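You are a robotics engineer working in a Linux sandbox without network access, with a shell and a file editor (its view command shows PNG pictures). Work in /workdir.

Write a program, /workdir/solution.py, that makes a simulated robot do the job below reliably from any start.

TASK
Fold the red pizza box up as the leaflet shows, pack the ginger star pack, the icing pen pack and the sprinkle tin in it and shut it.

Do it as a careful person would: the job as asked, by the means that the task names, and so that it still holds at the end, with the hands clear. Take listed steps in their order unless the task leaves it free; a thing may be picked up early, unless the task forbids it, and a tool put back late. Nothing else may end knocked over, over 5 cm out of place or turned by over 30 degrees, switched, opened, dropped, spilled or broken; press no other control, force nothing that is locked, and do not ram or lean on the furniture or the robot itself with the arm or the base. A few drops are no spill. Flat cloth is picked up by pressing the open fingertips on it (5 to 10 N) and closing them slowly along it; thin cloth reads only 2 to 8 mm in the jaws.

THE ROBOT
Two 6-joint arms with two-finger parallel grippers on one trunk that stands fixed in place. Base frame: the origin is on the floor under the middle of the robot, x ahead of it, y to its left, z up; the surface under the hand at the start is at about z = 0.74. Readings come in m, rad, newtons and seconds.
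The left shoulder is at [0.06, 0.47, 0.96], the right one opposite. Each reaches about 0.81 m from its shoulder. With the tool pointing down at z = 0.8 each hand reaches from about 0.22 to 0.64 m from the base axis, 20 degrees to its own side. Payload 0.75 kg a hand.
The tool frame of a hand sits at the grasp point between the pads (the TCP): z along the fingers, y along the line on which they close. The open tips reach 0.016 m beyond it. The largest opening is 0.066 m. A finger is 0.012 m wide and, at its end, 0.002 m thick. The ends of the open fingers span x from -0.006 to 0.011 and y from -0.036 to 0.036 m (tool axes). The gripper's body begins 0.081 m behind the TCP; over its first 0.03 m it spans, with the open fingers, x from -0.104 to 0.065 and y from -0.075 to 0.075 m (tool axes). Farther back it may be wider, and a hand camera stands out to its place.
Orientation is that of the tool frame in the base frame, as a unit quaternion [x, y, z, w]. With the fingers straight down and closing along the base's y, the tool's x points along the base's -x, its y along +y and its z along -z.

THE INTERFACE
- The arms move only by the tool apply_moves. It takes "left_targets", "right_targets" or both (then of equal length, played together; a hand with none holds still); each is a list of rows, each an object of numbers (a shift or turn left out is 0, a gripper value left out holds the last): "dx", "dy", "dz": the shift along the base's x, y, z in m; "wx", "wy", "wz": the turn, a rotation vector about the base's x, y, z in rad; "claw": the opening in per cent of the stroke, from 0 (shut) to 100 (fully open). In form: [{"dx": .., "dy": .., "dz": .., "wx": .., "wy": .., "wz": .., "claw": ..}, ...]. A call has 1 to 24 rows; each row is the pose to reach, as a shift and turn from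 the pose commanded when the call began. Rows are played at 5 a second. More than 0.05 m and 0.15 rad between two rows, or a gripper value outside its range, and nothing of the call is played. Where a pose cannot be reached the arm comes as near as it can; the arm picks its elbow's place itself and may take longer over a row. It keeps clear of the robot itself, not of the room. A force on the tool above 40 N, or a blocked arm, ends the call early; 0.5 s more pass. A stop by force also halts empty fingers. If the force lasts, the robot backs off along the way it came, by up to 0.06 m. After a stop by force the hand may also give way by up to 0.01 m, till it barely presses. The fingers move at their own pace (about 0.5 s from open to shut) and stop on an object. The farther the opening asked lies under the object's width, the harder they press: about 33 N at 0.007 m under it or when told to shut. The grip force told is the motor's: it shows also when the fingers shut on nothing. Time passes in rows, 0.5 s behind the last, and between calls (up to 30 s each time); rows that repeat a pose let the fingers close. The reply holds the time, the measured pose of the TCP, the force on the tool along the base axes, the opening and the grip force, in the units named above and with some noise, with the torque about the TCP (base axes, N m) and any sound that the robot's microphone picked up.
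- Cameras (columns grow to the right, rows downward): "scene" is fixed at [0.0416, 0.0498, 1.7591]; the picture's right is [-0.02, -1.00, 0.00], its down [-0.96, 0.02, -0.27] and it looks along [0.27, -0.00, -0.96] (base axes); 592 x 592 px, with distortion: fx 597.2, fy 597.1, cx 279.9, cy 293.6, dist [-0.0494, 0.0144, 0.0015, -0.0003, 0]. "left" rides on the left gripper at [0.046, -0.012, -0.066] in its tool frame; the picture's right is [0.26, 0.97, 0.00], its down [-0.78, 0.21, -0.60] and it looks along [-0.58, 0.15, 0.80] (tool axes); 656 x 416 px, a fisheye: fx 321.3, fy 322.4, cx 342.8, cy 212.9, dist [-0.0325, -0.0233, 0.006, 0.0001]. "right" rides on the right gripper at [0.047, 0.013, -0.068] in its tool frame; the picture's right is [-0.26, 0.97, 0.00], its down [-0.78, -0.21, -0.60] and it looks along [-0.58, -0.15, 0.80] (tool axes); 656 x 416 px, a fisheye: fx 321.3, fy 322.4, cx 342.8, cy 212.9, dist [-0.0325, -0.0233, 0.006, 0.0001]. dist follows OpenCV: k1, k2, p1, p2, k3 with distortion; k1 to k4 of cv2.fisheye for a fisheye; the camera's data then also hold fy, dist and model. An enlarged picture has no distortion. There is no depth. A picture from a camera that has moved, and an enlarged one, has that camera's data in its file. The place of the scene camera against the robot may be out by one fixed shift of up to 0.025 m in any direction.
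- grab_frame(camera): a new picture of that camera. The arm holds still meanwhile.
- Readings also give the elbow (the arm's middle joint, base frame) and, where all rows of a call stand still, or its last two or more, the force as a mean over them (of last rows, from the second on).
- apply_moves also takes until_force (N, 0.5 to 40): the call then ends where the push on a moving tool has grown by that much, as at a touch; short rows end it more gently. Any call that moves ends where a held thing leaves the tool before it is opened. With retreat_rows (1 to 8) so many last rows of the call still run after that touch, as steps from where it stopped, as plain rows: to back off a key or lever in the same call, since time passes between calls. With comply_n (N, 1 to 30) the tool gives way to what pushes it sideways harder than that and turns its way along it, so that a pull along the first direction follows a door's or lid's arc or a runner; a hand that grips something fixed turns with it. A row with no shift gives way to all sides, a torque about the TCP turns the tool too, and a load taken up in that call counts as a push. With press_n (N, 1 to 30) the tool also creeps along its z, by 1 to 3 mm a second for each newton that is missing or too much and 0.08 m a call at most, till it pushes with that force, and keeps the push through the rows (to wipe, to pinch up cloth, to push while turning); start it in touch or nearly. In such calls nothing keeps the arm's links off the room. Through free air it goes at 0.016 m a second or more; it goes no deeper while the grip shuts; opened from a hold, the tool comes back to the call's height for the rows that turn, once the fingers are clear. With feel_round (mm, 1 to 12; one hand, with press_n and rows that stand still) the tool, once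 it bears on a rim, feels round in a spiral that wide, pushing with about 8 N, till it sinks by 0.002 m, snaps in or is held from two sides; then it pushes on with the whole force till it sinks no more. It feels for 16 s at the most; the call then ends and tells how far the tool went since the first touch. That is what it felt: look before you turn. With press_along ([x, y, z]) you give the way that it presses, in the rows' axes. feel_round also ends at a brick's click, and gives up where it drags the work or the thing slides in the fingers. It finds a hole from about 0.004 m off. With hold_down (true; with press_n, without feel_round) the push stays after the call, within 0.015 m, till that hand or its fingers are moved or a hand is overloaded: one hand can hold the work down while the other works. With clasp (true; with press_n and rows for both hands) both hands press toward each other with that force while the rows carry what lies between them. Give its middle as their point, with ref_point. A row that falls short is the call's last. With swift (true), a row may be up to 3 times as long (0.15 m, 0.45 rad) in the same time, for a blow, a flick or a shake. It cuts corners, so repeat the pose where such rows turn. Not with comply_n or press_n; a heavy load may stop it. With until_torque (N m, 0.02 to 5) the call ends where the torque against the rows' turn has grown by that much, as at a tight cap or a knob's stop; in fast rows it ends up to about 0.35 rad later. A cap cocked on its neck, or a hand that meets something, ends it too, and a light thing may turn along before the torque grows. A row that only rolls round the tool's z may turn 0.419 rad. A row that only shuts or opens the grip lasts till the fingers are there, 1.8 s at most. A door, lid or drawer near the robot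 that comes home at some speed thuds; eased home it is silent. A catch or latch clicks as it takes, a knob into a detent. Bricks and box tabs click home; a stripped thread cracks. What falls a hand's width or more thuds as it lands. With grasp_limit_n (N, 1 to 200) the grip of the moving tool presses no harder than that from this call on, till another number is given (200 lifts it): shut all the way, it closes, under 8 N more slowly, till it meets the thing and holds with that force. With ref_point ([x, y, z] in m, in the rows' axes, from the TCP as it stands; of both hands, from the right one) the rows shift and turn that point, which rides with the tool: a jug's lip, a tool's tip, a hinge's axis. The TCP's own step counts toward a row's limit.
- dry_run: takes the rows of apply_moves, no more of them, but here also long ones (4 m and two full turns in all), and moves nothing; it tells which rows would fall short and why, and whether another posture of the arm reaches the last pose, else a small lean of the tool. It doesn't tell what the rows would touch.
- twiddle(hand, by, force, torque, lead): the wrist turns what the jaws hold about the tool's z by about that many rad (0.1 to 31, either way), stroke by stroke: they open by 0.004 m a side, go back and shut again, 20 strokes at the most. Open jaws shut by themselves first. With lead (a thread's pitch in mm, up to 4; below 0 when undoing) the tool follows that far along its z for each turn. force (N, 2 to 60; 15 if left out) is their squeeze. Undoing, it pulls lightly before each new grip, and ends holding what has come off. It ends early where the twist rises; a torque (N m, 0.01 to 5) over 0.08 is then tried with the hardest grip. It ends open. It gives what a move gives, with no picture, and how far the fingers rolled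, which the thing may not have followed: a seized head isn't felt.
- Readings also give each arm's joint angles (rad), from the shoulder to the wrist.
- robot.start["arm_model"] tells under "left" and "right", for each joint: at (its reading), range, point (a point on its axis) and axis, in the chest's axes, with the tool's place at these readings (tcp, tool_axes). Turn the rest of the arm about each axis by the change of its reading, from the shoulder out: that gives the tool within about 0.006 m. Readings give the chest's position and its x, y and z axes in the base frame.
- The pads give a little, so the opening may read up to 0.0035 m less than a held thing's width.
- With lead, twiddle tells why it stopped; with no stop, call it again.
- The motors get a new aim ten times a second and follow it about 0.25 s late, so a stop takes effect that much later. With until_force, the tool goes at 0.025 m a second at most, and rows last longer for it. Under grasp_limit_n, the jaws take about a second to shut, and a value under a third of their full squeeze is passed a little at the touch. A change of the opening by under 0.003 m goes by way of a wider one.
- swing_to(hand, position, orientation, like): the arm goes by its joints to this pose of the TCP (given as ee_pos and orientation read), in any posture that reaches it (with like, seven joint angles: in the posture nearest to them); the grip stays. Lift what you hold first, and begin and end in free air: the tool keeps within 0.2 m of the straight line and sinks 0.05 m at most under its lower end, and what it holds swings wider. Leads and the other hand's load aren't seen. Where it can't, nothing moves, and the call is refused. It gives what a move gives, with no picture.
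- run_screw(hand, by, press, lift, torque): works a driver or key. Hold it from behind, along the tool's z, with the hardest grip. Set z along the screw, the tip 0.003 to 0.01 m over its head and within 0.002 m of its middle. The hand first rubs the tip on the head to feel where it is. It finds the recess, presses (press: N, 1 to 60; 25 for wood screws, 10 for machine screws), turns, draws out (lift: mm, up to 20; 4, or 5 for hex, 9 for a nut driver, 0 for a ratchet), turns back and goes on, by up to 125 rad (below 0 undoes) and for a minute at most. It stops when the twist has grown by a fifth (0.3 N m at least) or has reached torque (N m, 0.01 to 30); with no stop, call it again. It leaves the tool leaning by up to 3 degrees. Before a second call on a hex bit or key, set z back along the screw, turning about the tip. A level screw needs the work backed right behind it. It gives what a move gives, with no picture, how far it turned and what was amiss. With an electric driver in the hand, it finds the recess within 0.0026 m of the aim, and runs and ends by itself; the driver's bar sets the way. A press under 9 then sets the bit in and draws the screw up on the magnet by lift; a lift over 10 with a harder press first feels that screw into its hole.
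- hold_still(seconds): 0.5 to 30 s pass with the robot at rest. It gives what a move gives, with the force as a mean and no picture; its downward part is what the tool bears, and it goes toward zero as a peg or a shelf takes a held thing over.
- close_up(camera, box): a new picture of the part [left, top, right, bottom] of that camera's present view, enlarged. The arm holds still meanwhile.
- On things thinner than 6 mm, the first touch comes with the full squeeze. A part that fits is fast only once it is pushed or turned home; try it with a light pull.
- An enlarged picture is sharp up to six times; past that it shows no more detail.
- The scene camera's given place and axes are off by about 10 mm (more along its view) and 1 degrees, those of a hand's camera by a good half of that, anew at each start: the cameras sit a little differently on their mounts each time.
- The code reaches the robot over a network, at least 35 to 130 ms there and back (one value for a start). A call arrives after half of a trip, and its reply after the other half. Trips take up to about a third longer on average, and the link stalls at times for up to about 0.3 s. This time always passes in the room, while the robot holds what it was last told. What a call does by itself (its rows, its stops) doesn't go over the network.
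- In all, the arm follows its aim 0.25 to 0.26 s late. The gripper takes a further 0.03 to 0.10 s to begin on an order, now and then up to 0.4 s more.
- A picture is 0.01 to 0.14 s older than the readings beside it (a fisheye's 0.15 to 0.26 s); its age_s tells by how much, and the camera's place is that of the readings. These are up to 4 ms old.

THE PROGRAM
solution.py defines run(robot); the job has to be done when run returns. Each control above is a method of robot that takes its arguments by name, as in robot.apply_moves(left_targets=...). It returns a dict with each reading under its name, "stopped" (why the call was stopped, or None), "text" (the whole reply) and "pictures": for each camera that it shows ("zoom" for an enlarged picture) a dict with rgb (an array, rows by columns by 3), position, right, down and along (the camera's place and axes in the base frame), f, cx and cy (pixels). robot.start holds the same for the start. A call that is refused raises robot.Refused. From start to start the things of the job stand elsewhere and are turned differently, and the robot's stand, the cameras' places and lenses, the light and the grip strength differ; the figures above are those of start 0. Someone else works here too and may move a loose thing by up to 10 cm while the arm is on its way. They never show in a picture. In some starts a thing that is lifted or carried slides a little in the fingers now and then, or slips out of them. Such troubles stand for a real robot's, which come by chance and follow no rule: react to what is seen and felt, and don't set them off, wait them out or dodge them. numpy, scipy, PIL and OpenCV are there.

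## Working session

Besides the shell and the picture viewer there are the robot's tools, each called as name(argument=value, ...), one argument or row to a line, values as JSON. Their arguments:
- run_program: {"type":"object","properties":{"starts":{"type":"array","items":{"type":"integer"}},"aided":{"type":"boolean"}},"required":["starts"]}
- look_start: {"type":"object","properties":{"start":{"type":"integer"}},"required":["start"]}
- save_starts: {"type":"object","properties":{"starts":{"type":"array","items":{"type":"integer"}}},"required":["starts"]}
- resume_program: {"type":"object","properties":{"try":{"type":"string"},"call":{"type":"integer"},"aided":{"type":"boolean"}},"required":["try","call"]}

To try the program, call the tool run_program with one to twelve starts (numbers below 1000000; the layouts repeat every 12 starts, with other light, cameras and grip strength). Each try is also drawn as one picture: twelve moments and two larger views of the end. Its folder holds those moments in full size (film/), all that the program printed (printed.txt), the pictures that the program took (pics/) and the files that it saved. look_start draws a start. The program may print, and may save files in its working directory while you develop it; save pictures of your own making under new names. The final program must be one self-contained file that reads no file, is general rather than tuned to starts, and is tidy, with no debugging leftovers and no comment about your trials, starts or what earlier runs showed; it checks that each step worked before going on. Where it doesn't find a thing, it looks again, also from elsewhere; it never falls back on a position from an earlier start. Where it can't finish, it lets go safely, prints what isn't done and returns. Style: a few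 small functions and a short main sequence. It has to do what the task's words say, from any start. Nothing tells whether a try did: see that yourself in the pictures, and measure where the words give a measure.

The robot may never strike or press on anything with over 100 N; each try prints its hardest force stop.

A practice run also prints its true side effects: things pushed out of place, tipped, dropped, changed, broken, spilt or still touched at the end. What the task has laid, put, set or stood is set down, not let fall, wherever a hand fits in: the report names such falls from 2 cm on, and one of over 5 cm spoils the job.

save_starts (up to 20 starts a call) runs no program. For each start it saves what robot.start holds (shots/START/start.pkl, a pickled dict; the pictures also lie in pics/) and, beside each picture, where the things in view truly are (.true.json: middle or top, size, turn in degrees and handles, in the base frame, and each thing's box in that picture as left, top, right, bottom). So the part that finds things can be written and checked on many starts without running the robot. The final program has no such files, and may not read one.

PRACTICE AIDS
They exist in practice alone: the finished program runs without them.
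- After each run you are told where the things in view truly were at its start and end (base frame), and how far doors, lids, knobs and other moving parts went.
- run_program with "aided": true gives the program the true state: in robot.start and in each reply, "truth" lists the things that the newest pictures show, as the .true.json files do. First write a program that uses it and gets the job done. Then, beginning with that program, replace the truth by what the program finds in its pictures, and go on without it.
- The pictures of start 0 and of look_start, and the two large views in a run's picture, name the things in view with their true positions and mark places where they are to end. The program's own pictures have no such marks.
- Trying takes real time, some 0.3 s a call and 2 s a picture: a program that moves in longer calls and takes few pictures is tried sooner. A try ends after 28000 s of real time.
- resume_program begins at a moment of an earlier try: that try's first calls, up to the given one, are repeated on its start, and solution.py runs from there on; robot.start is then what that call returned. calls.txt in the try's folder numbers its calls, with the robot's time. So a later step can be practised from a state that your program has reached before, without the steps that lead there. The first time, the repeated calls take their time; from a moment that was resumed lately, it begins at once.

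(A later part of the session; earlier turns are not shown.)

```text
truly, at the start (base frame, m): red pizza box middle [0.462, -0.006, 0.741], turned 158.0 degrees; ginger star pack middle [0.604, 0.327, 0.753], turned 57.0 degrees; red pizza box inside top [0.461, -0.007, 0.743], turned 158.0 degrees; icing pen pack middle [0.462, 0.302, 0.75], turned 149.0 degrees; sprinkle tin middle [0.34, 0.28, 0.753], turned 26.0 degrees; red pizza box right back ear middle [0.32, -0.071, 0.741], turned to 0.0 degrees (shut 90.0, open 0.0); red pizza box right side middle [0.361, 0.034, 0.741], turned to -0.0 degrees (shut 90.0, open 0.0); red pizza box back wall middle [0.42, -0.111, 0.741], turned to -0.0 degrees (shut 90.0, open 0.0); red pizza box right lid wing middle [0.288, -0.179, 0.741], turned to 0.0 degrees (shut 90.0, open 0.0); red pizza box right front ear middle [0.402, 0.139, 0.741], turned to -0.0 degrees (shut 90.0, open 0.0); red pizza box lid middle [0.38, -0.211, 0.741], turned to 0.0 degrees (shut 90.0, open 0.0); red pizza box front wall middle [0.503, 0.1, 0.741], turned to -0.0 degrees (shut 90.0, open 0.0); red pizza box left back ear middle [0.521, -0.15, 0.741], turned to 0.0 degrees (shut 90.0, open 0.0); red pizza box left side middle [0.562, -0.045, 0.741], turned to -0.0 degrees (shut 90.0, open 0.0); red pizza box inner wall middle [0.525, 0.155, 0.741], turned to -0.0 degrees (shut 90.0, open 0.0); red pizza box wall top middle [0.514, 0.128, 0.741], turned to -0.0 degrees (shut 90.0, open 0.0)
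truly, at the end (base frame, m): red pizza box middle [0.396, 0.077, 0.741], turned -180.0 degrees; red pizza box inside top [0.396, 0.075, 0.743], turned -180.0 degrees; red pizza box wall top middle [0.396, 0.16, 0.795], turned to 89.9 degrees (shut 90.0, open 0.0); red pizza box front wall middle [0.396, 0.163, 0.768], turned to 89.5 degrees (shut 90.0, open 0.0); red pizza box lid flap middle [0.396, 0.152, 0.778], turned to 88.9 degrees (shut 90.0, open 0.0); red pizza box right lid wing middle [0.322, 0.073, 0.777], turned to 96.6 degrees (shut 90.0, open 0.0); red pizza box right side middle [0.315, 0.076, 0.768], turned to 90.3 degrees (shut 90.0, open 0.0); red pizza box lid middle [0.396, 0.069, 0.797], turned to 90.5 degrees (shut 90.0, open 0.0); red pizza box left side middle [0.478, 0.077, 0.768], turned to 90.0 degrees (shut 90.0, open 0.0)
truly, parts that move: red pizza box right back ear turns from 90 (shut) to 0 (open) degrees: 0 at the start, -53.5 to 164 on the way, 89.5 at the end; red pizza box right side turns from 90 (shut) to 0 (open) degrees: -0 at the start, -0 to 154.8 on the way, 90.3 at the end; red pizza box back wall turns from 90 (shut) to 0 (open) degrees: -0 at the start, -0.7 to 90.5 on the way, 87.5 at the end; red pizza box right lid wing turns from 90 (shut) to 0 (open) degrees: 0 at the start, 0 to 162.3 on the way, 96.6 at the end; red pizza box right front ear turns from 90 (shut) to 0 (open) degrees: -0 at the start, -53.2 to 163.5 on the way, 89.6 at the end; red pizza box lid turns from 90 (shut) to 0 (open) degrees: 0 at the start, -1 to 90.5 on the way, 90.5 at the end; red pizza box front wall turns from 90 (shut) to 0 (open) degrees: -0 at the start, -0.1 to 90.5 on the way, 89.5 at the end; red pizza box left back ear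 turns from 90 (shut) to 0 (open) degrees: 0 at the start, -72.1 to 161.8 on the way, 89.5 at the end
The box is folded, packed and shut.

start 79: the program ran to its end; ended at 2554 s after 1201 calls; force stops 1, the hardest at 40 N; side effects: none; picture: runs/053_start79/film.png
truly, at the start (base frame, m): red pizza box middle [0.446, -0.072, 0.741], turned 169.0 degrees; ginger star pack middle [0.693, 0.25, 0.753], turned 75.0 degrees; red pizza box inside top [0.446, -0.073, 0.743], turned 169.0 degrees; icing pen pack middle [0.541, 0.273, 0.75], turned -53.0 degrees; sprinkle tin middle [0.38, 0.269, 0.753], turned -17.0 degrees; red pizza box right side middle [0.34, -0.051, 0.741], turned to -0.0 degrees (shut 90.0, open 0.0); red pizza box right front ear middle [0.361, 0.059, 0.741], turned to -0.0 degrees (shut 90.0, open 0.0); red pizza box right back ear middle [0.319, -0.162, 0.741], turned to 0.0 degrees (shut 90.0, open 0.0); red pizza box inner wall middle [0.479, 0.098, 0.741], turned to -0.0 degrees (shut 90.0, open 0.0); red pizza box front wall middle [0.467, 0.039, 0.741], turned to -0.0 degrees (shut 90.0, open 0.0); red pizza box back wall middle [0.424, -0.183, 0.741], turned to -0.0 degrees (shut 90.0, open 0.0); red pizza box wall top middle [0.473, 0.069, 0.741], turned to -0.0 degrees (shut 90.0, open 0.0); red pizza box left side middle [0.552, -0.092, 0.741], turned to -0.0 degrees (shut 90.0, open 0.0); red pizza box right lid wing middle [0.307, -0.274, 0.741], turned to 0.0 degrees (shut 90.0, open 0.0); red pizza box left front ear middle [0.573, 0.018, 0.741], turned to -0.0 degrees (shut 90.0, open 0.0); red pizza box left back ear middle [0.531, -0.203, 0.741], turned to 0.0 degrees (shut 90.0, open 0.0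)
truly, at the end (base frame, m): red pizza box middle [0.404, 0.07, 0.741], turned -180.0 degrees; red pizza box inside top [0.404, 0.068, 0.743], turned -180.0 degrees; red pizza box wall top middle [0.403, 0.153, 0.794], turned to 91.8 degrees (shut 90.0, open 0.0); red pizza box front wall middle [0.403, 0.157, 0.768], turned to 89.5 degrees (shut 90.0, open 0.0); red pizza box lid flap middle [0.403, 0.145, 0.78], turned to 89.4 degrees (shut 90.0, open 0.0); red pizza box right lid wing middle [0.326, 0.066, 0.778], turned to 88.1 degrees (shut 90.0, open 0.0); red pizza box right side middle [0.322, 0.069, 0.768], turned to 90.0 degrees (shut 90.0, open 0.0); red pizza box lid middle [0.404, 0.062, 0.798], turned to 89.8 degrees (shut 90.0, open 0.0); red pizza box left side middle [0.485, 0.07, 0.768], turned to 89.9 degrees (shut 90.0, open 0.0)
truly, parts that move: red pizza box right side turns from 90 (shut) to 0 (open) degrees: -0 at the start, -0 to 153.6 on the way, 90 at the end; red pizza box right front ear turns from 90 (shut) to 0 (open) degrees: -0 at the start, -48.8 to 164.9 on the way, 89.6 at the end; red pizza box right back ear turns from 90 (shut) to 0 (open) degrees: 0 at the start, -49.2 to 164.9 on the way, 89.5 at the end; red pizza box inner wall turns from 90 (shut) to 0 (open) degrees: -0 at the start, -0.2 to 100.3 on the way, 87.4 at the end; red pizza box front wall turns from 90 (shut) to 0 (open) degrees: -0 at the start, -0.1 to 90.5 on the way, 89.5 at the end; red pizza box back wall turns from 90 (shut) to 0 (open) degrees: -0 at the start, -1.1 to 90.5 on the way, 87.4 at the end; red pizza box wall top turns from 90 (shut) to 0 (open) degrees: -0 at the start, -0.2 to 97.4 on the way, 91.8 at the end; red pizza box left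 side turns from 90 (shut) to 0 (open) degrees: -0 at the start, -0 to 160.1 on the way, 89.9 at the end
The box is folded, packed and shut.

start 81: the program ran to its end; ended at 2448 s after 1088 calls; force stops 2, the hardest at 40 N; side effects: none; picture: runs/053_start81/film.png
truly, at the start (base frame, m): red pizza box middle [0.419, 0.004, 0.741], turned -177.0 degrees; ginger star pack middle [0.592, 0.305, 0.753], turned -8.0 degrees; red pizza box inside top [0.419, 0.002, 0.743], turned -177.0 degrees; icing pen pack middle [0.437, 0.298, 0.75], turned -64.0 degrees; sprinkle tin middle [0.333, 0.263, 0.753], turned -107.0 degrees; red pizza box right side middle [0.311, -0.002, 0.741], turned to -0.0 degrees (shut 90.0, open 0.0); red pizza box right back ear middle [0.317, -0.115, 0.741], turned to 0.0 degrees (shut 90.0, open 0.0); red pizza box back wall middle [0.425, -0.109, 0.741], turned to -0.0 degrees (shut 90.0, open 0.0); red pizza box right front ear middle [0.305, 0.11, 0.741], turned to -0.0 degrees (shut 90.0, open 0.0); red pizza box front wall middle [0.412, 0.117, 0.741], turned to -0.0 degrees (shut 90.0, open 0.0); red pizza box left side middle [0.527, 0.01, 0.741], turned to -0.0 degrees (shut 90.0, open 0.0); red pizza box wall top middle [0.411, 0.147, 0.741], turned to -0.0 degrees (shut 90.0, open 0.0); red pizza box left back ear middle [0.533, -0.103, 0.741], turned to 0.0 degrees (shut 90.0, open 0.0); red pizza box right lid wing middle [0.334, -0.226, 0.741], turned to 0.0 degrees (shut 90.0, open 0.0); red pizza box lid middle [0.431, -0.217, 0.741], turned to 0.0 degrees (shut 90.0, open 0.0); red pizza box inner wall middle [0.409, 0.176, 0.741], turned to -0.0 degrees (shut 90.0, open 0.0)
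truly, at the end (base frame, m): red pizza box middle [0.395, 0.078, 0.741], turned -179.0 degrees; red pizza box inside top [0.395, 0.076, 0.743], turned -179.0 degrees; red pizza box wall top middle [0.395, 0.162, 0.795], turned to 90.0 degrees (shut 90.0, open 0.0); red pizza box front wall middle [0.395, 0.165, 0.768], turned to 89.5 degrees (shut 90.0, open 0.0); red pizza box lid flap middle [0.395, 0.153, 0.778], turned to 88.8 degrees (shut 90.0, open 0.0); red pizza box right lid wing middle [0.319, 0.074, 0.777], turned to 91.1 degrees (shut 90.0, open 0.0); red pizza box right side middle [0.314, 0.077, 0.768], turned to 90.3 degrees (shut 90.0, open 0.0); red pizza box lid middle [0.395, 0.071, 0.797], turned to 90.6 degrees (shut 90.0, open 0.0); red pizza box left side middle [0.477, 0.079, 0.768], turned to 90.7 degrees (shut 90.0, open 0.0)
truly, parts that move: red pizza box right side turns from 90 (shut) to 0 (open) degrees: -0 at the start, -0 to 151.6 on the way, 90.3 at the end; red pizza box right back ear turns from 90 (shut) to 0 (open) degrees: 0 at the start, -42.2 to 164.6 on the way, 89.5 at the end; red pizza box back wall turns from 90 (shut) to 0 (open) degrees: -0 at the start, -1 to 90.5 on the way, 87.5 at the end; red pizza box right front ear turns from 90 (shut) to 0 (open) degrees: -0 at the start, -41.8 to 165.2 on the way, 89.6 at the end; red pizza box front wall turns from 90 (shut) to 0 (open) degrees: -0 at the start, -0.1 to 90.5 on the way, 89.5 at the end; red pizza box left side turns from 90 (shut) to 0 (open) degrees: -0 at the start, -0 to 159 on the way, 90.7 at the end; red pizza box wall top turns from 90 (shut) to 0 (open) degrees: -0 at the start, -0.2 to 97.7 on the way, 90 at the end; red pizza box left back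 ear turns from 90 (shut) to 0 (open) degrees: 0 at the start, -66.5 to 161.9 on the way, 89.5 at the end
The box is folded, packed and shut.

start 82: the program ran to its end; ended at 2493 s after 1134 calls; force stops 0; side effects: none; picture: runs/053_start82/film.png
truly, at the start (base frame, m): red pizza box middle [0.398, -0.049, 0.741], turned -174.0 degrees; ginger star pack middle [0.539, 0.25, 0.753], turned 175.0 degrees; red pizza box inside top [0.398, -0.05, 0.743], turned -174.0 degrees; icing pen pack middle [0.408, 0.267, 0.75], turned -91.0 degrees; sprinkle tin middle [0.32, 0.227, 0.753], turned 15.0 degrees; red pizza box right side middle [0.291, -0.06, 0.741], turned to -0.0 degrees (shut 90.0, open 0.0); red pizza box right front ear middle [0.279, 0.052, 0.741], turned to -0.0 degrees (shut 90.0, open 0.0); red pizza box front wall middle [0.387, 0.064, 0.741], turned to -0.0 degrees (shut 90.0, open 0.0); red pizza box wall top middle [0.384, 0.094, 0.741], turned to -0.0 degrees (shut 90.0, open 0.0); red pizza box right back ear middle [0.302, -0.172, 0.741], turned to 0.0 degrees (shut 90.0, open 0.0); red pizza box inner wall middle [0.381, 0.123, 0.741], turned to -0.0 degrees (shut 90.0, open 0.0); red pizza box back wall middle [0.41, -0.161, 0.741], turned to -0.0 degrees (shut 90.0, open 0.0); red pizza box left side middle [0.506, -0.038, 0.741], turned to -0.0 degrees (shut 90.0, open 0.0); red pizza box left front ear middle [0.494, 0.074, 0.741], turned to -0.0 degrees (shut 90.0, open 0.0); red pizza box left back ear middle [0.517, -0.15, 0.741], turned to 0.0 degrees (shut 90.0, open 0.0); red pizza box right lid wing middle [0.324, -0.282, 0.741], turned to 0.0 degrees (shut 90.0, open 0.0)
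truly, at the end (base frame, m): red pizza box middle [0.402, 0.074, 0.741], turned -179.0 degrees; red pizza box inside top [0.402, 0.072, 0.743], turned -179.0 degrees; red pizza box wall top middle [0.4, 0.158, 0.795], turned to 89.6 degrees (shut 90.0, open 0.0); red pizza box front wall middle [0.4, 0.161, 0.768], turned to 89.5 degrees (shut 90.0, open 0.0); red pizza box lid flap middle [0.4, 0.149, 0.777], turned to 88.7 degrees (shut 90.0, open 0.0); red pizza box right lid wing middle [0.326, 0.069, 0.777], turned to 94.2 degrees (shut 90.0, open 0.0); red pizza box right side middle [0.32, 0.072, 0.768], turned to 90.5 degrees (shut 90.0, open 0.0); red pizza box lid middle [0.402, 0.067, 0.797], turned to 90.7 degrees (shut 90.0, open 0.0); red pizza box left side middle [0.483, 0.076, 0.768], turned to 90.1 degrees (shut 90.0, open 0.0)
truly, parts that move: red pizza box right side turns from 90 (shut) to 0 (open) degrees: -0 at the start, -0 to 152.6 on the way, 90.5 at the end; red pizza box right front ear turns from 90 (shut) to 0 (open) degrees: -0 at the start, -44.9 to 165.2 on the way, 89.6 at the end; red pizza box front wall turns from 90 (shut) to 0 (open) degrees: -0 at the start, -0.1 to 90.5 on the way, 89.5 at the end; red pizza box wall top turns from 90 (shut) to 0 (open) degrees: -0 at the start, -0.2 to 97.5 on the way, 89.6 at the end; red pizza box right back ear turns from 90 (shut) to 0 (open) degrees: 0 at the start, -45.2 to 164.2 on the way, 89.6 at the end; red pizza box inner wall turns from 90 (shut) to 0 (open) degrees: -0 at the start, -0.2 to 111.3 on the way, 89.6 at the end; red pizza box back wall turns from 90 (shut) to 0 (open) degrees: -0 at the start, -0.6 to 90.5 on the way, 87.5 at the end; red pizza box left side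 turns from 90 (shut) to 0 (open) degrees: -0 at the start, -0 to 160.4 on the way, 90.1 at the end
The box is folded, packed and shut.

start 83: the program ran to its end; ended at 2577 s after 1178 calls; force stops 1, the hardest at 40 N; side effects: none; picture: runs/053_start83/film.png
truly, at the start (base frame, m): red pizza box middle [0.365, -0.057, 0.741], turned -143.0 degrees; ginger star pack middle [0.558, 0.252, 0.753], turned -143.0 degrees; red pizza box inside top [0.366, -0.058, 0.743], turned -143.0 degrees; icing pen pack middle [0.358, 0.274, 0.75], turned -69.0 degrees; sprinkle tin middle [0.265, 0.28, 0.753], turned -70.0 degrees; red pizza box front wall middle [0.296, 0.033, 0.741], turned to -0.0 degrees (shut 90.0, open 0.0); red pizza box left side middle [0.451, 0.008, 0.741], turned to -0.0 degrees (shut 90.0, open 0.0); red pizza box right side middle [0.278, -0.122, 0.741], turned to -0.0 degrees (shut 90.0, open 0.0); red pizza box wall top middle [0.278, 0.057, 0.741], turned to -0.0 degrees (shut 90.0, open 0.0); red pizza box left front ear middle [0.383, 0.098, 0.741], turned to -0.0 degrees (shut 90.0, open 0.0); red pizza box right front ear middle [0.211, -0.032, 0.741], turned to -0.0 degrees (shut 90.0, open 0.0); red pizza box back wall middle [0.433, -0.147, 0.741], turned to -0.0 degrees (shut 90.0, open 0.0); red pizza box inner wall middle [0.261, 0.081, 0.741], turned to -0.0 degrees (shut 90.0, open 0.0); red pizza box left back ear middle [0.519, -0.082, 0.741], turned to 0.0 degrees (shut 90.0, open 0.0); red pizza box right back ear middle [0.346, -0.212, 0.741], turned to 0.0 degrees (shut 90.0, open 0.0); red pizza box lid middle [0.498, -0.234, 0.741], turned to 0.0 degrees (shut 90.0, open 0.0)
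truly, at the end (base frame, m): red pizza box middle [0.4, 0.075, 0.741], turned -180.0 degrees; red pizza box inside top [0.4, 0.073, 0.743], turned -180.0 degrees; red pizza box wall top middle [0.399, 0.159, 0.795], turned to 89.2 degrees (shut 90.0, open 0.0); red pizza box front wall middle [0.399, 0.162, 0.768], turned to 89.5 degrees (shut 90.0, open 0.0); red pizza box lid flap middle [0.4, 0.15, 0.779], turned to 89.1 degrees (shut 90.0, open 0.0); red pizza box right lid wing middle [0.325, 0.072, 0.777], turned to 94.6 degrees (shut 90.0, open 0.0); red pizza box right side middle [0.319, 0.075, 0.768], turned to 90.1 degrees (shut 90.0, open 0.0); red pizza box lid middle [0.4, 0.068, 0.798], turned to 90.3 degrees (shut 90.0, open 0.0); red pizza box left side middle [0.482, 0.076, 0.768], turned to 89.5 degrees (shut 90.0, open 0.0)
truly, parts that move: red pizza box front wall turns from 90 (shut) to 0 (open) degrees: -0 at the start, -0.1 to 90.5 on the way, 89.5 at the end; red pizza box left side turns from 90 (shut) to 0 (open) degrees: -0 at the start, -0 to 148.9 on the way, 89.5 at the end; red pizza box right side turns from 90 (shut) to 0 (open) degrees: -0 at the start, -0 to 152.8 on the way, 90.1 at the end; red pizza box wall top turns from 90 (shut) to 0 (open) degrees: -0 at the start, -0.3 to 98 on the way, 89.2 at the end; red pizza box left front ear turns from 90 (shut) to 0 (open) degrees: -0 at the start, -30.2 to 166 on the way, 89.6 at the end; red pizza box right front ear turns from 90 (shut) to 0 (open) degrees: -0 at the start, -46 to 164.8 on the way, 89.6 at the end; red pizza box back wall turns from 90 (shut) to 0 (open) degrees: -0 at the start, -0.4 to 90.5 on the way, 87.5 at the end; red pizza box inner wall turns from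 90 (shut) to 0 (open) degrees: -0 at the start, -0.1 to 103.5 on the way, 90.1 at the end
The box is folded, packed and shut.
```

```bash
cd /workdir && rm -rf parts_v6 && cp -r parts parts_v6; for s in 73 72 79; do echo "=== $s"; awk '/lift_lid/{f=1} f' runs/053_start$s/log.txt | sed 's/.*lift_lid/lift_lid/' | cut -c1-220 | head -17; done; grep -c close_lid runs/053*/log.txt | tr '\n' ' '; grep -h "^END" runs/053*/log.txt | cut -c1-22 | tr '\n' ' '
```

```text
=== 73
lift_lid [c 0.7]
     lifted lid=14 flap=66 | r [   3 -197  204] e[3 1 3] w2 G34 F[ -5 -10  -1] => #66 t2337 q0.73 403 72 0 back=9 lid=9 | T back=15 lid=-1 flap=78 | err  top=-8 back=-6 ear+-=4 lid=10
close_lid
     ajar back=90 lid=10 | r [  3 -42 210] e[ 2 -2  0] w66 G0 F[-5 -5  0]
     ajar  | r [  4 -85 144] e[ 3 -1 -4] w51 G0 F[ 1 -1 -4]
     ajar ear+-=90 lid=26 | r [  0 -87  73] e[-2 -2 -5] w51 G0 F[-2 -3  5]
     ajar lid=55 | r [  0 -70  59] e[-1  1 -4] w51 G1 F[-2 -3  5]
     astride  | l [  1  46 143] e[0 2 0] w42 G0 F[ 6 -6 -1]
     bent lid=61 flap=104 | l [  4  50 131] e[2 4 0] w26 G0 F[0 0 3]
     tucked inner=86 top=94 lid=77 flap=93 | l [ 5 63 85] e[ 3 -1 18] w28 G4 F[-6  5 23] <STOP row 15 (left hand): the force on the tool passed its limit at 48>
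     shut back=86 flap=90 | l [ 6 57 92] e[0 0 0] w25 G0 F[0 0 4] => #67 t2444 q0.78 403 70 -0 back=51 lid=41 | T back=48 lid=45 flap=78 | err [ 0 -3  0] inner=7 top=-14 back=4 ear+-=4 lid=-4
close_lid
     ajar back=44 lid=51 | r [  1 -43 209] e[1 0 0] w66 G0 F[-5 -6 -1]
     ajar back=59 | r [  0 -88 146] e[ 0  0 -2] w51 G0 F[ 1  0 -2]
     ajar ear--=93 ear+-=93 lid=61 | r [ -2 -86  99] e[ 1  3 21] w52 G4 F[ -8 -15  24] <STOP row 10 (right hand): the force on the tool passed its limit at 4>
     ajar ear--=106 back=65 ear+-=106 | r [ -3 -83  98] e[0 0 0] w55 G1 F[ 0 -1  1] => #68 t2506 q0.81 415 83 5 back=54 lid=43 | T ear--=89 back=51 ear+-=88 lid=47 | err [ 1 -3  0] inner=7 top=-14 ear+-=4 lid=-4
carry_box <STOP row 1 (left hand): the force on the tool passed its limit at 40 > => #69 t2538 q0.45 417 58 4  | T back=24 lid=58 | err [  4 -26   0] inner=6 top=-14 back=28 wing-=6 ear+-=4 lid=-10 wing+=9
=== 72
lift_lid [c 0.6]
     lifted lid=13 flap=66 | r [   0 -198  202] e[0 0 1] w2 G34 F[-5 -9 -2] => #67 t2350 q0.73 402 70 1 back=10 lid=9 | T back=15 lid=-1 flap=77 | err [ 3 -1  0] back=-5 ear-+=-4 ear--=6 top=-12 inner=4 ear+-=5 lid=10 fl
close_lid
     ajar lid=10 | r [  3 -41 209] e[1 0 0] w66 G0 F[-4 -7 -1]
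     ajar  | r [  3 -87 147] e[ 1 -1 -1] w51 G0 F[ 0 -1 -4]
     ajar back=90 lid=26 | r [  3 -87  76] e[ 1 -1 -2] w51 G1 F[ 1 -2  6]
     ajar lid=54 | r [  2 -72  61] e[ 0  1 -3] w51 G0 F[-3 -5  6]
     astride lid=57 | l [  4  44 141] e[ 0  0 -1] w43 G0 F[ 6 -6  0]
     bent lid=63 flap=108 | l [  6  48 131] e[3 4 0] w26 G0 F[0 3 5]
     tucked lid=83 flap=96 | l [ 5 66 67] e[2 3 0] w26 G1 F[-1  1  2]
     shut lid=90 flap=91 | l [ 2 71 57] e[-2  2  1] w26 G0 F[-5  3 15] => #68 t2468 q0.78 401 69 1 back=90 lid=89 | T back=88 lid=90 | err [ 3 -4  0] ear-+=-4 ear--=4 top=-12 inner=4 flap=-5

END t2490 real2243 side-=90 front=90 back=88 ear-+=90 ear--=89 side+=90 top=91 inner=88 ear++=90 ear+-=90 lid=90 wing-=93 wing+=95 flap=89 true [ 1. 37.] z16 yaw0 tilt0 true [ 2. -8.] z13 yaw0 tilt0 true [ -1. -57.] z16 
=== 79
lift_lid [c 0.4]
     lifted lid=13 flap=64 | r [  -3 -199  202] e[-2 -2  1] w2 G33 F[-6 -8 -3] => #71 t2418 q0.79 402 69 0 back=10 lid=8 | T back=15 lid=-1 flap=76 | err  ear-+=-4 inner=4 back=-5 top=-14 lid=9 flap=5
close_lid
     ajar back=90 lid=10 | r [  3 -42 208] e[ 1 -1 -1] w66 G0 F[-5 -6  0]
     ajar  | r [  4 -86 146] e[ 2  0 -2] w51 G0 F[ 1 -1 -3]
     ajar ear+-=90 lid=28 | r [  0 -85  74] e[-2  0 -4] w51 G1 F[-1 -3  6]
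     ajar lid=53 | r [  0 -71  60] e[-2  2 -3] w51 G1 F[-5 -7  7]
     astride  | l [  2  43 143] e[0 0 0] w42 G0 F[ 7 -7 -1]
     bent lid=60 flap=104 | l [  5  48 134] e[3 4 3] w26 G0 F[0 2 4]
     tucked lid=82 flap=96 | l [ 5 66 69] e[3 3 2] w26 G1 F[1 0 3]
     shut lid=90 flap=90 | l [ 1 71 56] e[-1  2  0] w26 G1 F[-2 -1 12] => #72 t2534 q0.76 402 73 0 back=87 lid=92 | T back=87 lid=90 | err  ear-+=-4 inner=4 front=4 top=-14 flap=-8

END t2554 real2248 side-=90 ear-+=90 ear--=90 inner=87 front=90 back=87 top=92 side+=90 wing-=88 ear++=90 ear+-=90 lid=90 wing+=91 flap=89 true [-2. 40.] z16 yaw0 tilt0 true [ 0. -6.] z13 yaw0 tilt0 true [ -1. -55.] z16 
runs/053_start72/log.txt:1 runs/053_start73/log.txt:6 runs/053_start74/log.txt:1 runs/053_start75/log.txt:1 runs/053_start76/log.txt:1 runs/053_start77/log.txt:1 runs/053_start78/log.txt:1 runs/053_start79/log.txt:1 runs/053_start81/log.txt:1 runs/053_start82/log.txt:1 runs/053_start83/log.txt:1 END t2490 real2243 sid END t2922 real2551 inn END t2640 real2309 sid END t2603 real2267 sid END t2470 real2169 sid END t2472 real2179 sid END t2584 real2241 ear END t2554 real2248 sid END t2448 real2160 sid END t2493 real2197 sid END t2577 real2273 fro 
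```

View /workdir/runs/053_start72/film.png

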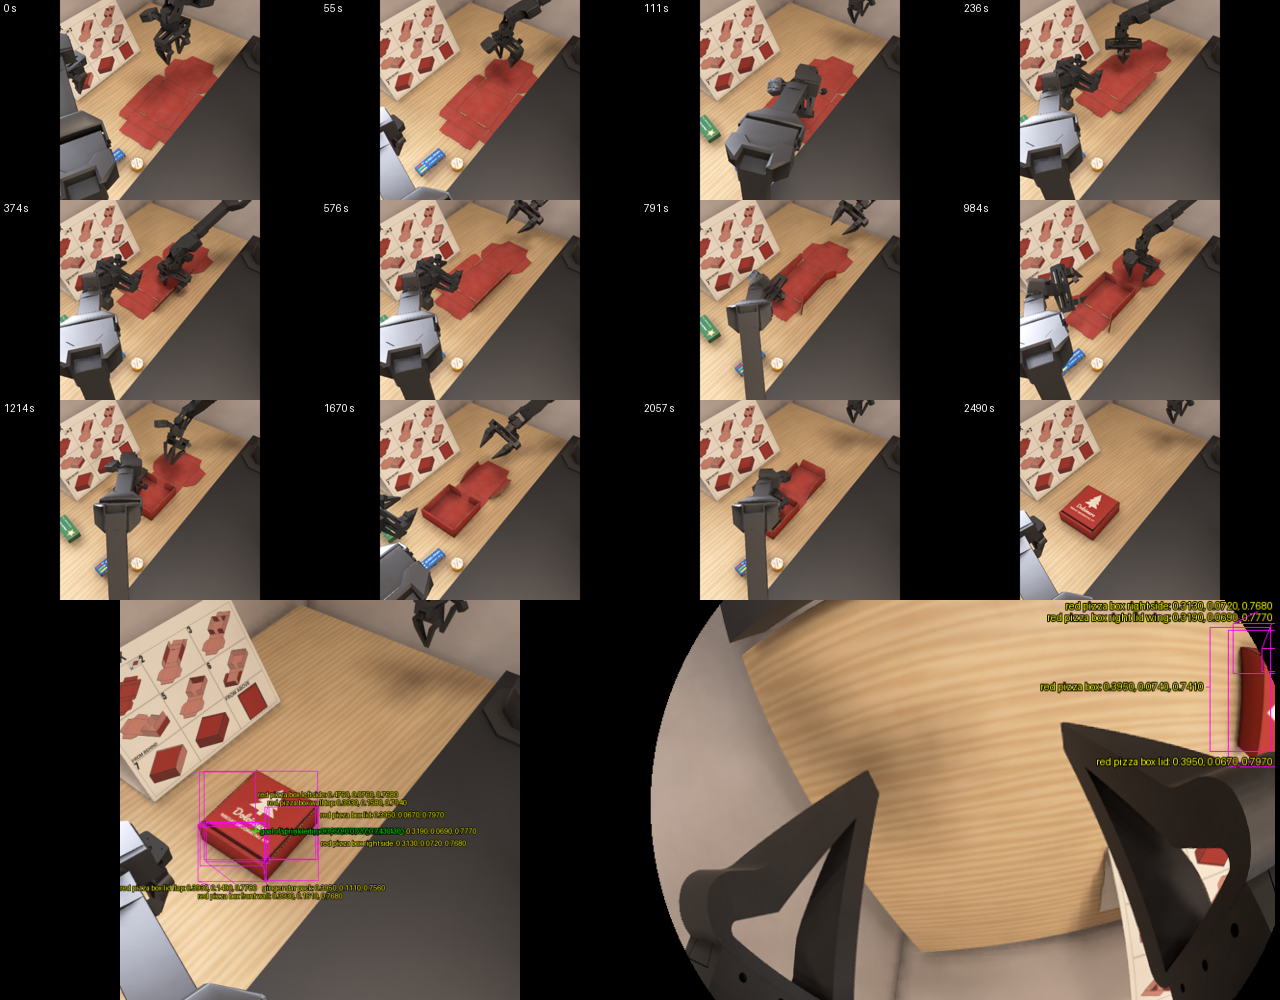

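```bash
cd /workdir && for s in 72 73 74 75 76 77 78 79 81 82 83; do f=runs/053_start$s/log.txt; echo -n "$s: "; for k in "raise_flap side-" "raise_flap side+" press_side turn_ear roll_front seat_tabs "raise_flap wing+" "raise_flap wing-" "raise_flap flap" transfer nudge pull_in drag_box carry_box; do echo -n "${k#raise_flap }=$(grep -o "$k" $f | wc -l) "; done; echo " minq=$(grep -o ' q0\.[0-9]*' $f | sort | head -2 | tr -d '\n')"; done; grep -n "STOP\|REACH\|REFUSED" runs/053_start{79,81,83}/log.txt | cut -c10-230; grep -h "^END" runs/053*/log.txt | grep -o "true.*" ; grep -h "bent\|tucked" runs/053*/log.txt | cut -c1-70
```

```text
72: side-=6 side+=7 press_side=2 turn_ear=4 roll_front=1 seat_tabs=1 wing+=6 wing-=5 flap=4 transfer=3 nudge=2 pull_in=0 drag_box=3 carry_box=8  minq= q0.73 q0.77
73: side-=4 side+=6 press_side=2 turn_ear=4 roll_front=1 seat_tabs=1 wing+=7 wing-=5 flap=4 transfer=4 nudge=2 pull_in=0 drag_box=2 carry_box=10  minq= q0.45 q0.52
74: side-=4 side+=6 press_side=2 turn_ear=4 roll_front=1 seat_tabs=1 wing+=8 wing-=5 flap=4 transfer=5 nudge=2 pull_in=0 drag_box=2 carry_box=9  minq= q0.75 q0.77
75: side-=6 side+=9 press_side=2 turn_ear=4 roll_front=1 seat_tabs=1 wing+=7 wing-=4 flap=3 transfer=4 nudge=2 pull_in=0 drag_box=4 carry_box=8  minq= q0.79 q0.79
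76: side-=4 side+=5 press_side=2 turn_ear=5 roll_front=1 seat_tabs=1 wing+=6 wing-=5 flap=4 transfer=3 nudge=2 pull_in=0 drag_box=2 carry_box=8  minq= q0.80 q0.85
77: side-=5 side+=6 press_side=2 turn_ear=4 roll_front=1 seat_tabs=1 wing+=6 wing-=4 flap=3 transfer=3 nudge=2 pull_in=0 drag_box=2 carry_box=9  minq= q0.82 q0.83
78: side-=4 side+=5 press_side=2 turn_ear=4 roll_front=1 seat_tabs=1 wing+=6 wing-=8 flap=4 transfer=3 nudge=2 pull_in=0 drag_box=2 carry_box=12  minq= q0.73 q0.74
79: side-=5 side+=5 press_side=2 turn_ear=4 roll_front=1 seat_tabs=1 wing+=8 wing-=4 flap=4 transfer=3 nudge=2 pull_in=2 drag_box=2 carry_box=11  minq= q0.76 q0.79
81: side-=7 side+=5 press_side=2 turn_ear=4 roll_front=1 seat_tabs=1 wing+=4 wing-=5 flap=4 transfer=3 nudge=2 pull_in=0 drag_box=3 carry_box=9  minq= q0.73 q0.78
82: side-=5 side+=5 press_side=2 turn_ear=4 roll_front=1 seat_tabs=1 wing+=5 wing-=7 flap=4 transfer=3 nudge=2 pull_in=0 drag_box=3 carry_box=8  minq= q0.78 q0.78
83: side-=6 side+=6 press_side=2 turn_ear=4 roll_front=1 seat_tabs=1 wing+=7 wing-=5 flap=3 transfer=4 nudge=3 pull_in=0 drag_box=2 carry_box=8  minq= q0.76 q0.79
start79/log.txt:12:raise_flap side- o142 w22 G3, <STOP row 4 (right hand): the force on the tool passed its limit at 40> d130 w21 G1, => #8 t457 q0.96 446 -146 -5 side-=78 | T side-=77 | err  
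start81/log.txt:9:raise_flap side- c29 w54 G4, c29 w53 G11, <STOP row 18 (right hand): the force on the tool passed its limit at 4> l41 w53 G2, => #5 t302 q0.96 400 -138 6 side-=30 | T side-=30 | err  
start81/log.txt:12:raise_flap side- c28 w54 G3, c29 w53 G12, <STOP row 17 (right hand): the force on the tool passed its limit at 4> l38 w53 G2, => #8 t378 q0.94 401 -139 7 side-=30 | T side-=31 | err  
start83/log.txt:11:raise_flap side- [c 0.6] <STOP row 22 (right hand): the force on the tool passed its limit at 4> o133 w23 G2, => #7 t356 q0.97 455 -105 25 side-=74 | T side-=74 | err  
true [ 1. 37.] z16 yaw0 tilt0 true [ 2. -8.] z13 yaw0 tilt0 true [ -1. -57.] z16 yaw52 tilt0
true [-1. 37.] z16 yaw0 tilt0 true [-1. -8.] z13 yaw0 tilt0 true [ -1. -60.] z16 yaw-76 tilt0
true [-0. 38.] z16 yaw0 tilt0 true [-1. -8.] z13 yaw-1 tilt0 true [ -1. -55.] z16 yaw38 tilt0
true [ 1. 38.] z16 yaw0 tilt0 true [ 1. -7.] z13 yaw0 tilt0 true [ -1. -54.] z16 yaw43 tilt0
true [ 0. 39.] z16 yaw0 tilt0 true [ 2. -6.] z13 yaw0 tilt0 true [ -1. -56.] z16 yaw-71 tilt0
true [ 0. 40.] z16 yaw1 tilt0 true [-1. -5.] z13 yaw1 tilt0 true [  0. -56.] z16 yaw8 tilt0
true [ 0. 40.] z16 yaw1 tilt0 true [ 4. -5.] z13 yaw1 tilt0 true [  2. -61.] z16 yaw70 tilt0
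true [-2. 40.] z16 yaw0 tilt0 true [ 0. -6.] z13 yaw0 tilt0 true [ -1. -55.] z16 yaw73 tilt0
true [ 1. 40.] z16 yaw-1 tilt0 true [-2. -5.] z13 yaw-1 tilt0 true [ -2. -57.] z16 yaw-63 tilt0
true [-3. 38.] z16 yaw0 tilt0 true [ 4. -7.] z13 yaw0 tilt0 true [ -3. -57.] z16 yaw-76 tilt0
true [ 1. 41.] z16 yaw0 tilt0 true [ 5. -6.] z13 yaw0 tilt0 true [ -1. -54.] z16 yaw21 tilt0
     bent lid=63 flap=108 | l [  6  48 131] e[3 4 0] w26 G0 F[0 3 5]
     tucked lid=83 flap=96 | l [ 5 66 67] e[2 3 0] w26 G1 F[-1  1  2]
     bent lid=61 flap=104 | l [  4  50 131] e[2 4 0] w26 G0 F[0 0 3]
     tucked inner=86 top=94 lid=77 flap=93 | l [ 5 63 85] e[ 3 -1 18] 
     bent  | l [  2  42 130] e[ 0  0 -1] w26 G0 F[0 0 3]
     tucked  | l [ 3 62 68] e[0 0 1] w26 G0 F[1 0 2]
     bent lid=57 flap=108 | l [  4  49 129] e[ 2  4 -2] w26 G2 F[2 0 2
     tucked lid=82 flap=96 | l [ 2 68 67] e[0 3 0] w26 G0 F[2 0 4]
     bent lid=57 flap=109 | l [  4  46 132] e[3 2 1] w26 G1 F[1 1 4]
     tucked back=87 lid=85 flap=94 | l [ 5 65 67] e[3 2 0] w26 G1 F[1 
     bent back=85 lid=68 flap=103 | l [  2  47 131] e[3 4 0] w27 G0 F[
     tucked back=88 lid=85 flap=98 | l [ 1 63 67] e[2 1 0] w27 G0 F[1 
     bent back=86 lid=64 flap=106 | l [  5  46 128] e[ 2  3 -3] w26 G0
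     tucked lid=86 flap=94 | l [ 4 65 65] e[ 2  2 -2] w26 G0 F[0 2 5]
     bent lid=56 flap=112 | l [  2  45 131] e[0 2 0] w26 G0 F[0 0 3]
     tucked lid=82 flap=102 | l [ 4 64 67] e[2 1 0] w26 G1 F[0 0 3]
     bent lid=60 flap=104 | l [  5  48 134] e[3 4 3] w26 G0 F[0 2 4]
     tucked lid=82 flap=96 | l [ 5 66 69] e[3 3 2] w26 G1 F[1 0 3]
     bent lid=58 flap=109 | l [  3  47 131] e[1 2 0] w26 G0 F[1 2 4]
     tucked lid=82 flap=98 | l [ 4 66 66] e[1 1 0] w26 G1 F[ 2 -1  2]
     bent lid=60 flap=106 | l [  3  47 130] e[ 2  4 -1] w26 G0 F[2 0 2
     tucked lid=83 flap=97 | l [ 2 65 67] e[1 3 0] w26 G1 F[0 0 4]
     bent back=87 lid=65 flap=108 | l [  4  47 130] e[ 2  3 -1] w26 G0
     tucked lid=85 flap=95 | l [ 4 64 68] e[2 2 1] w26 G0 F[1 0 3]
```

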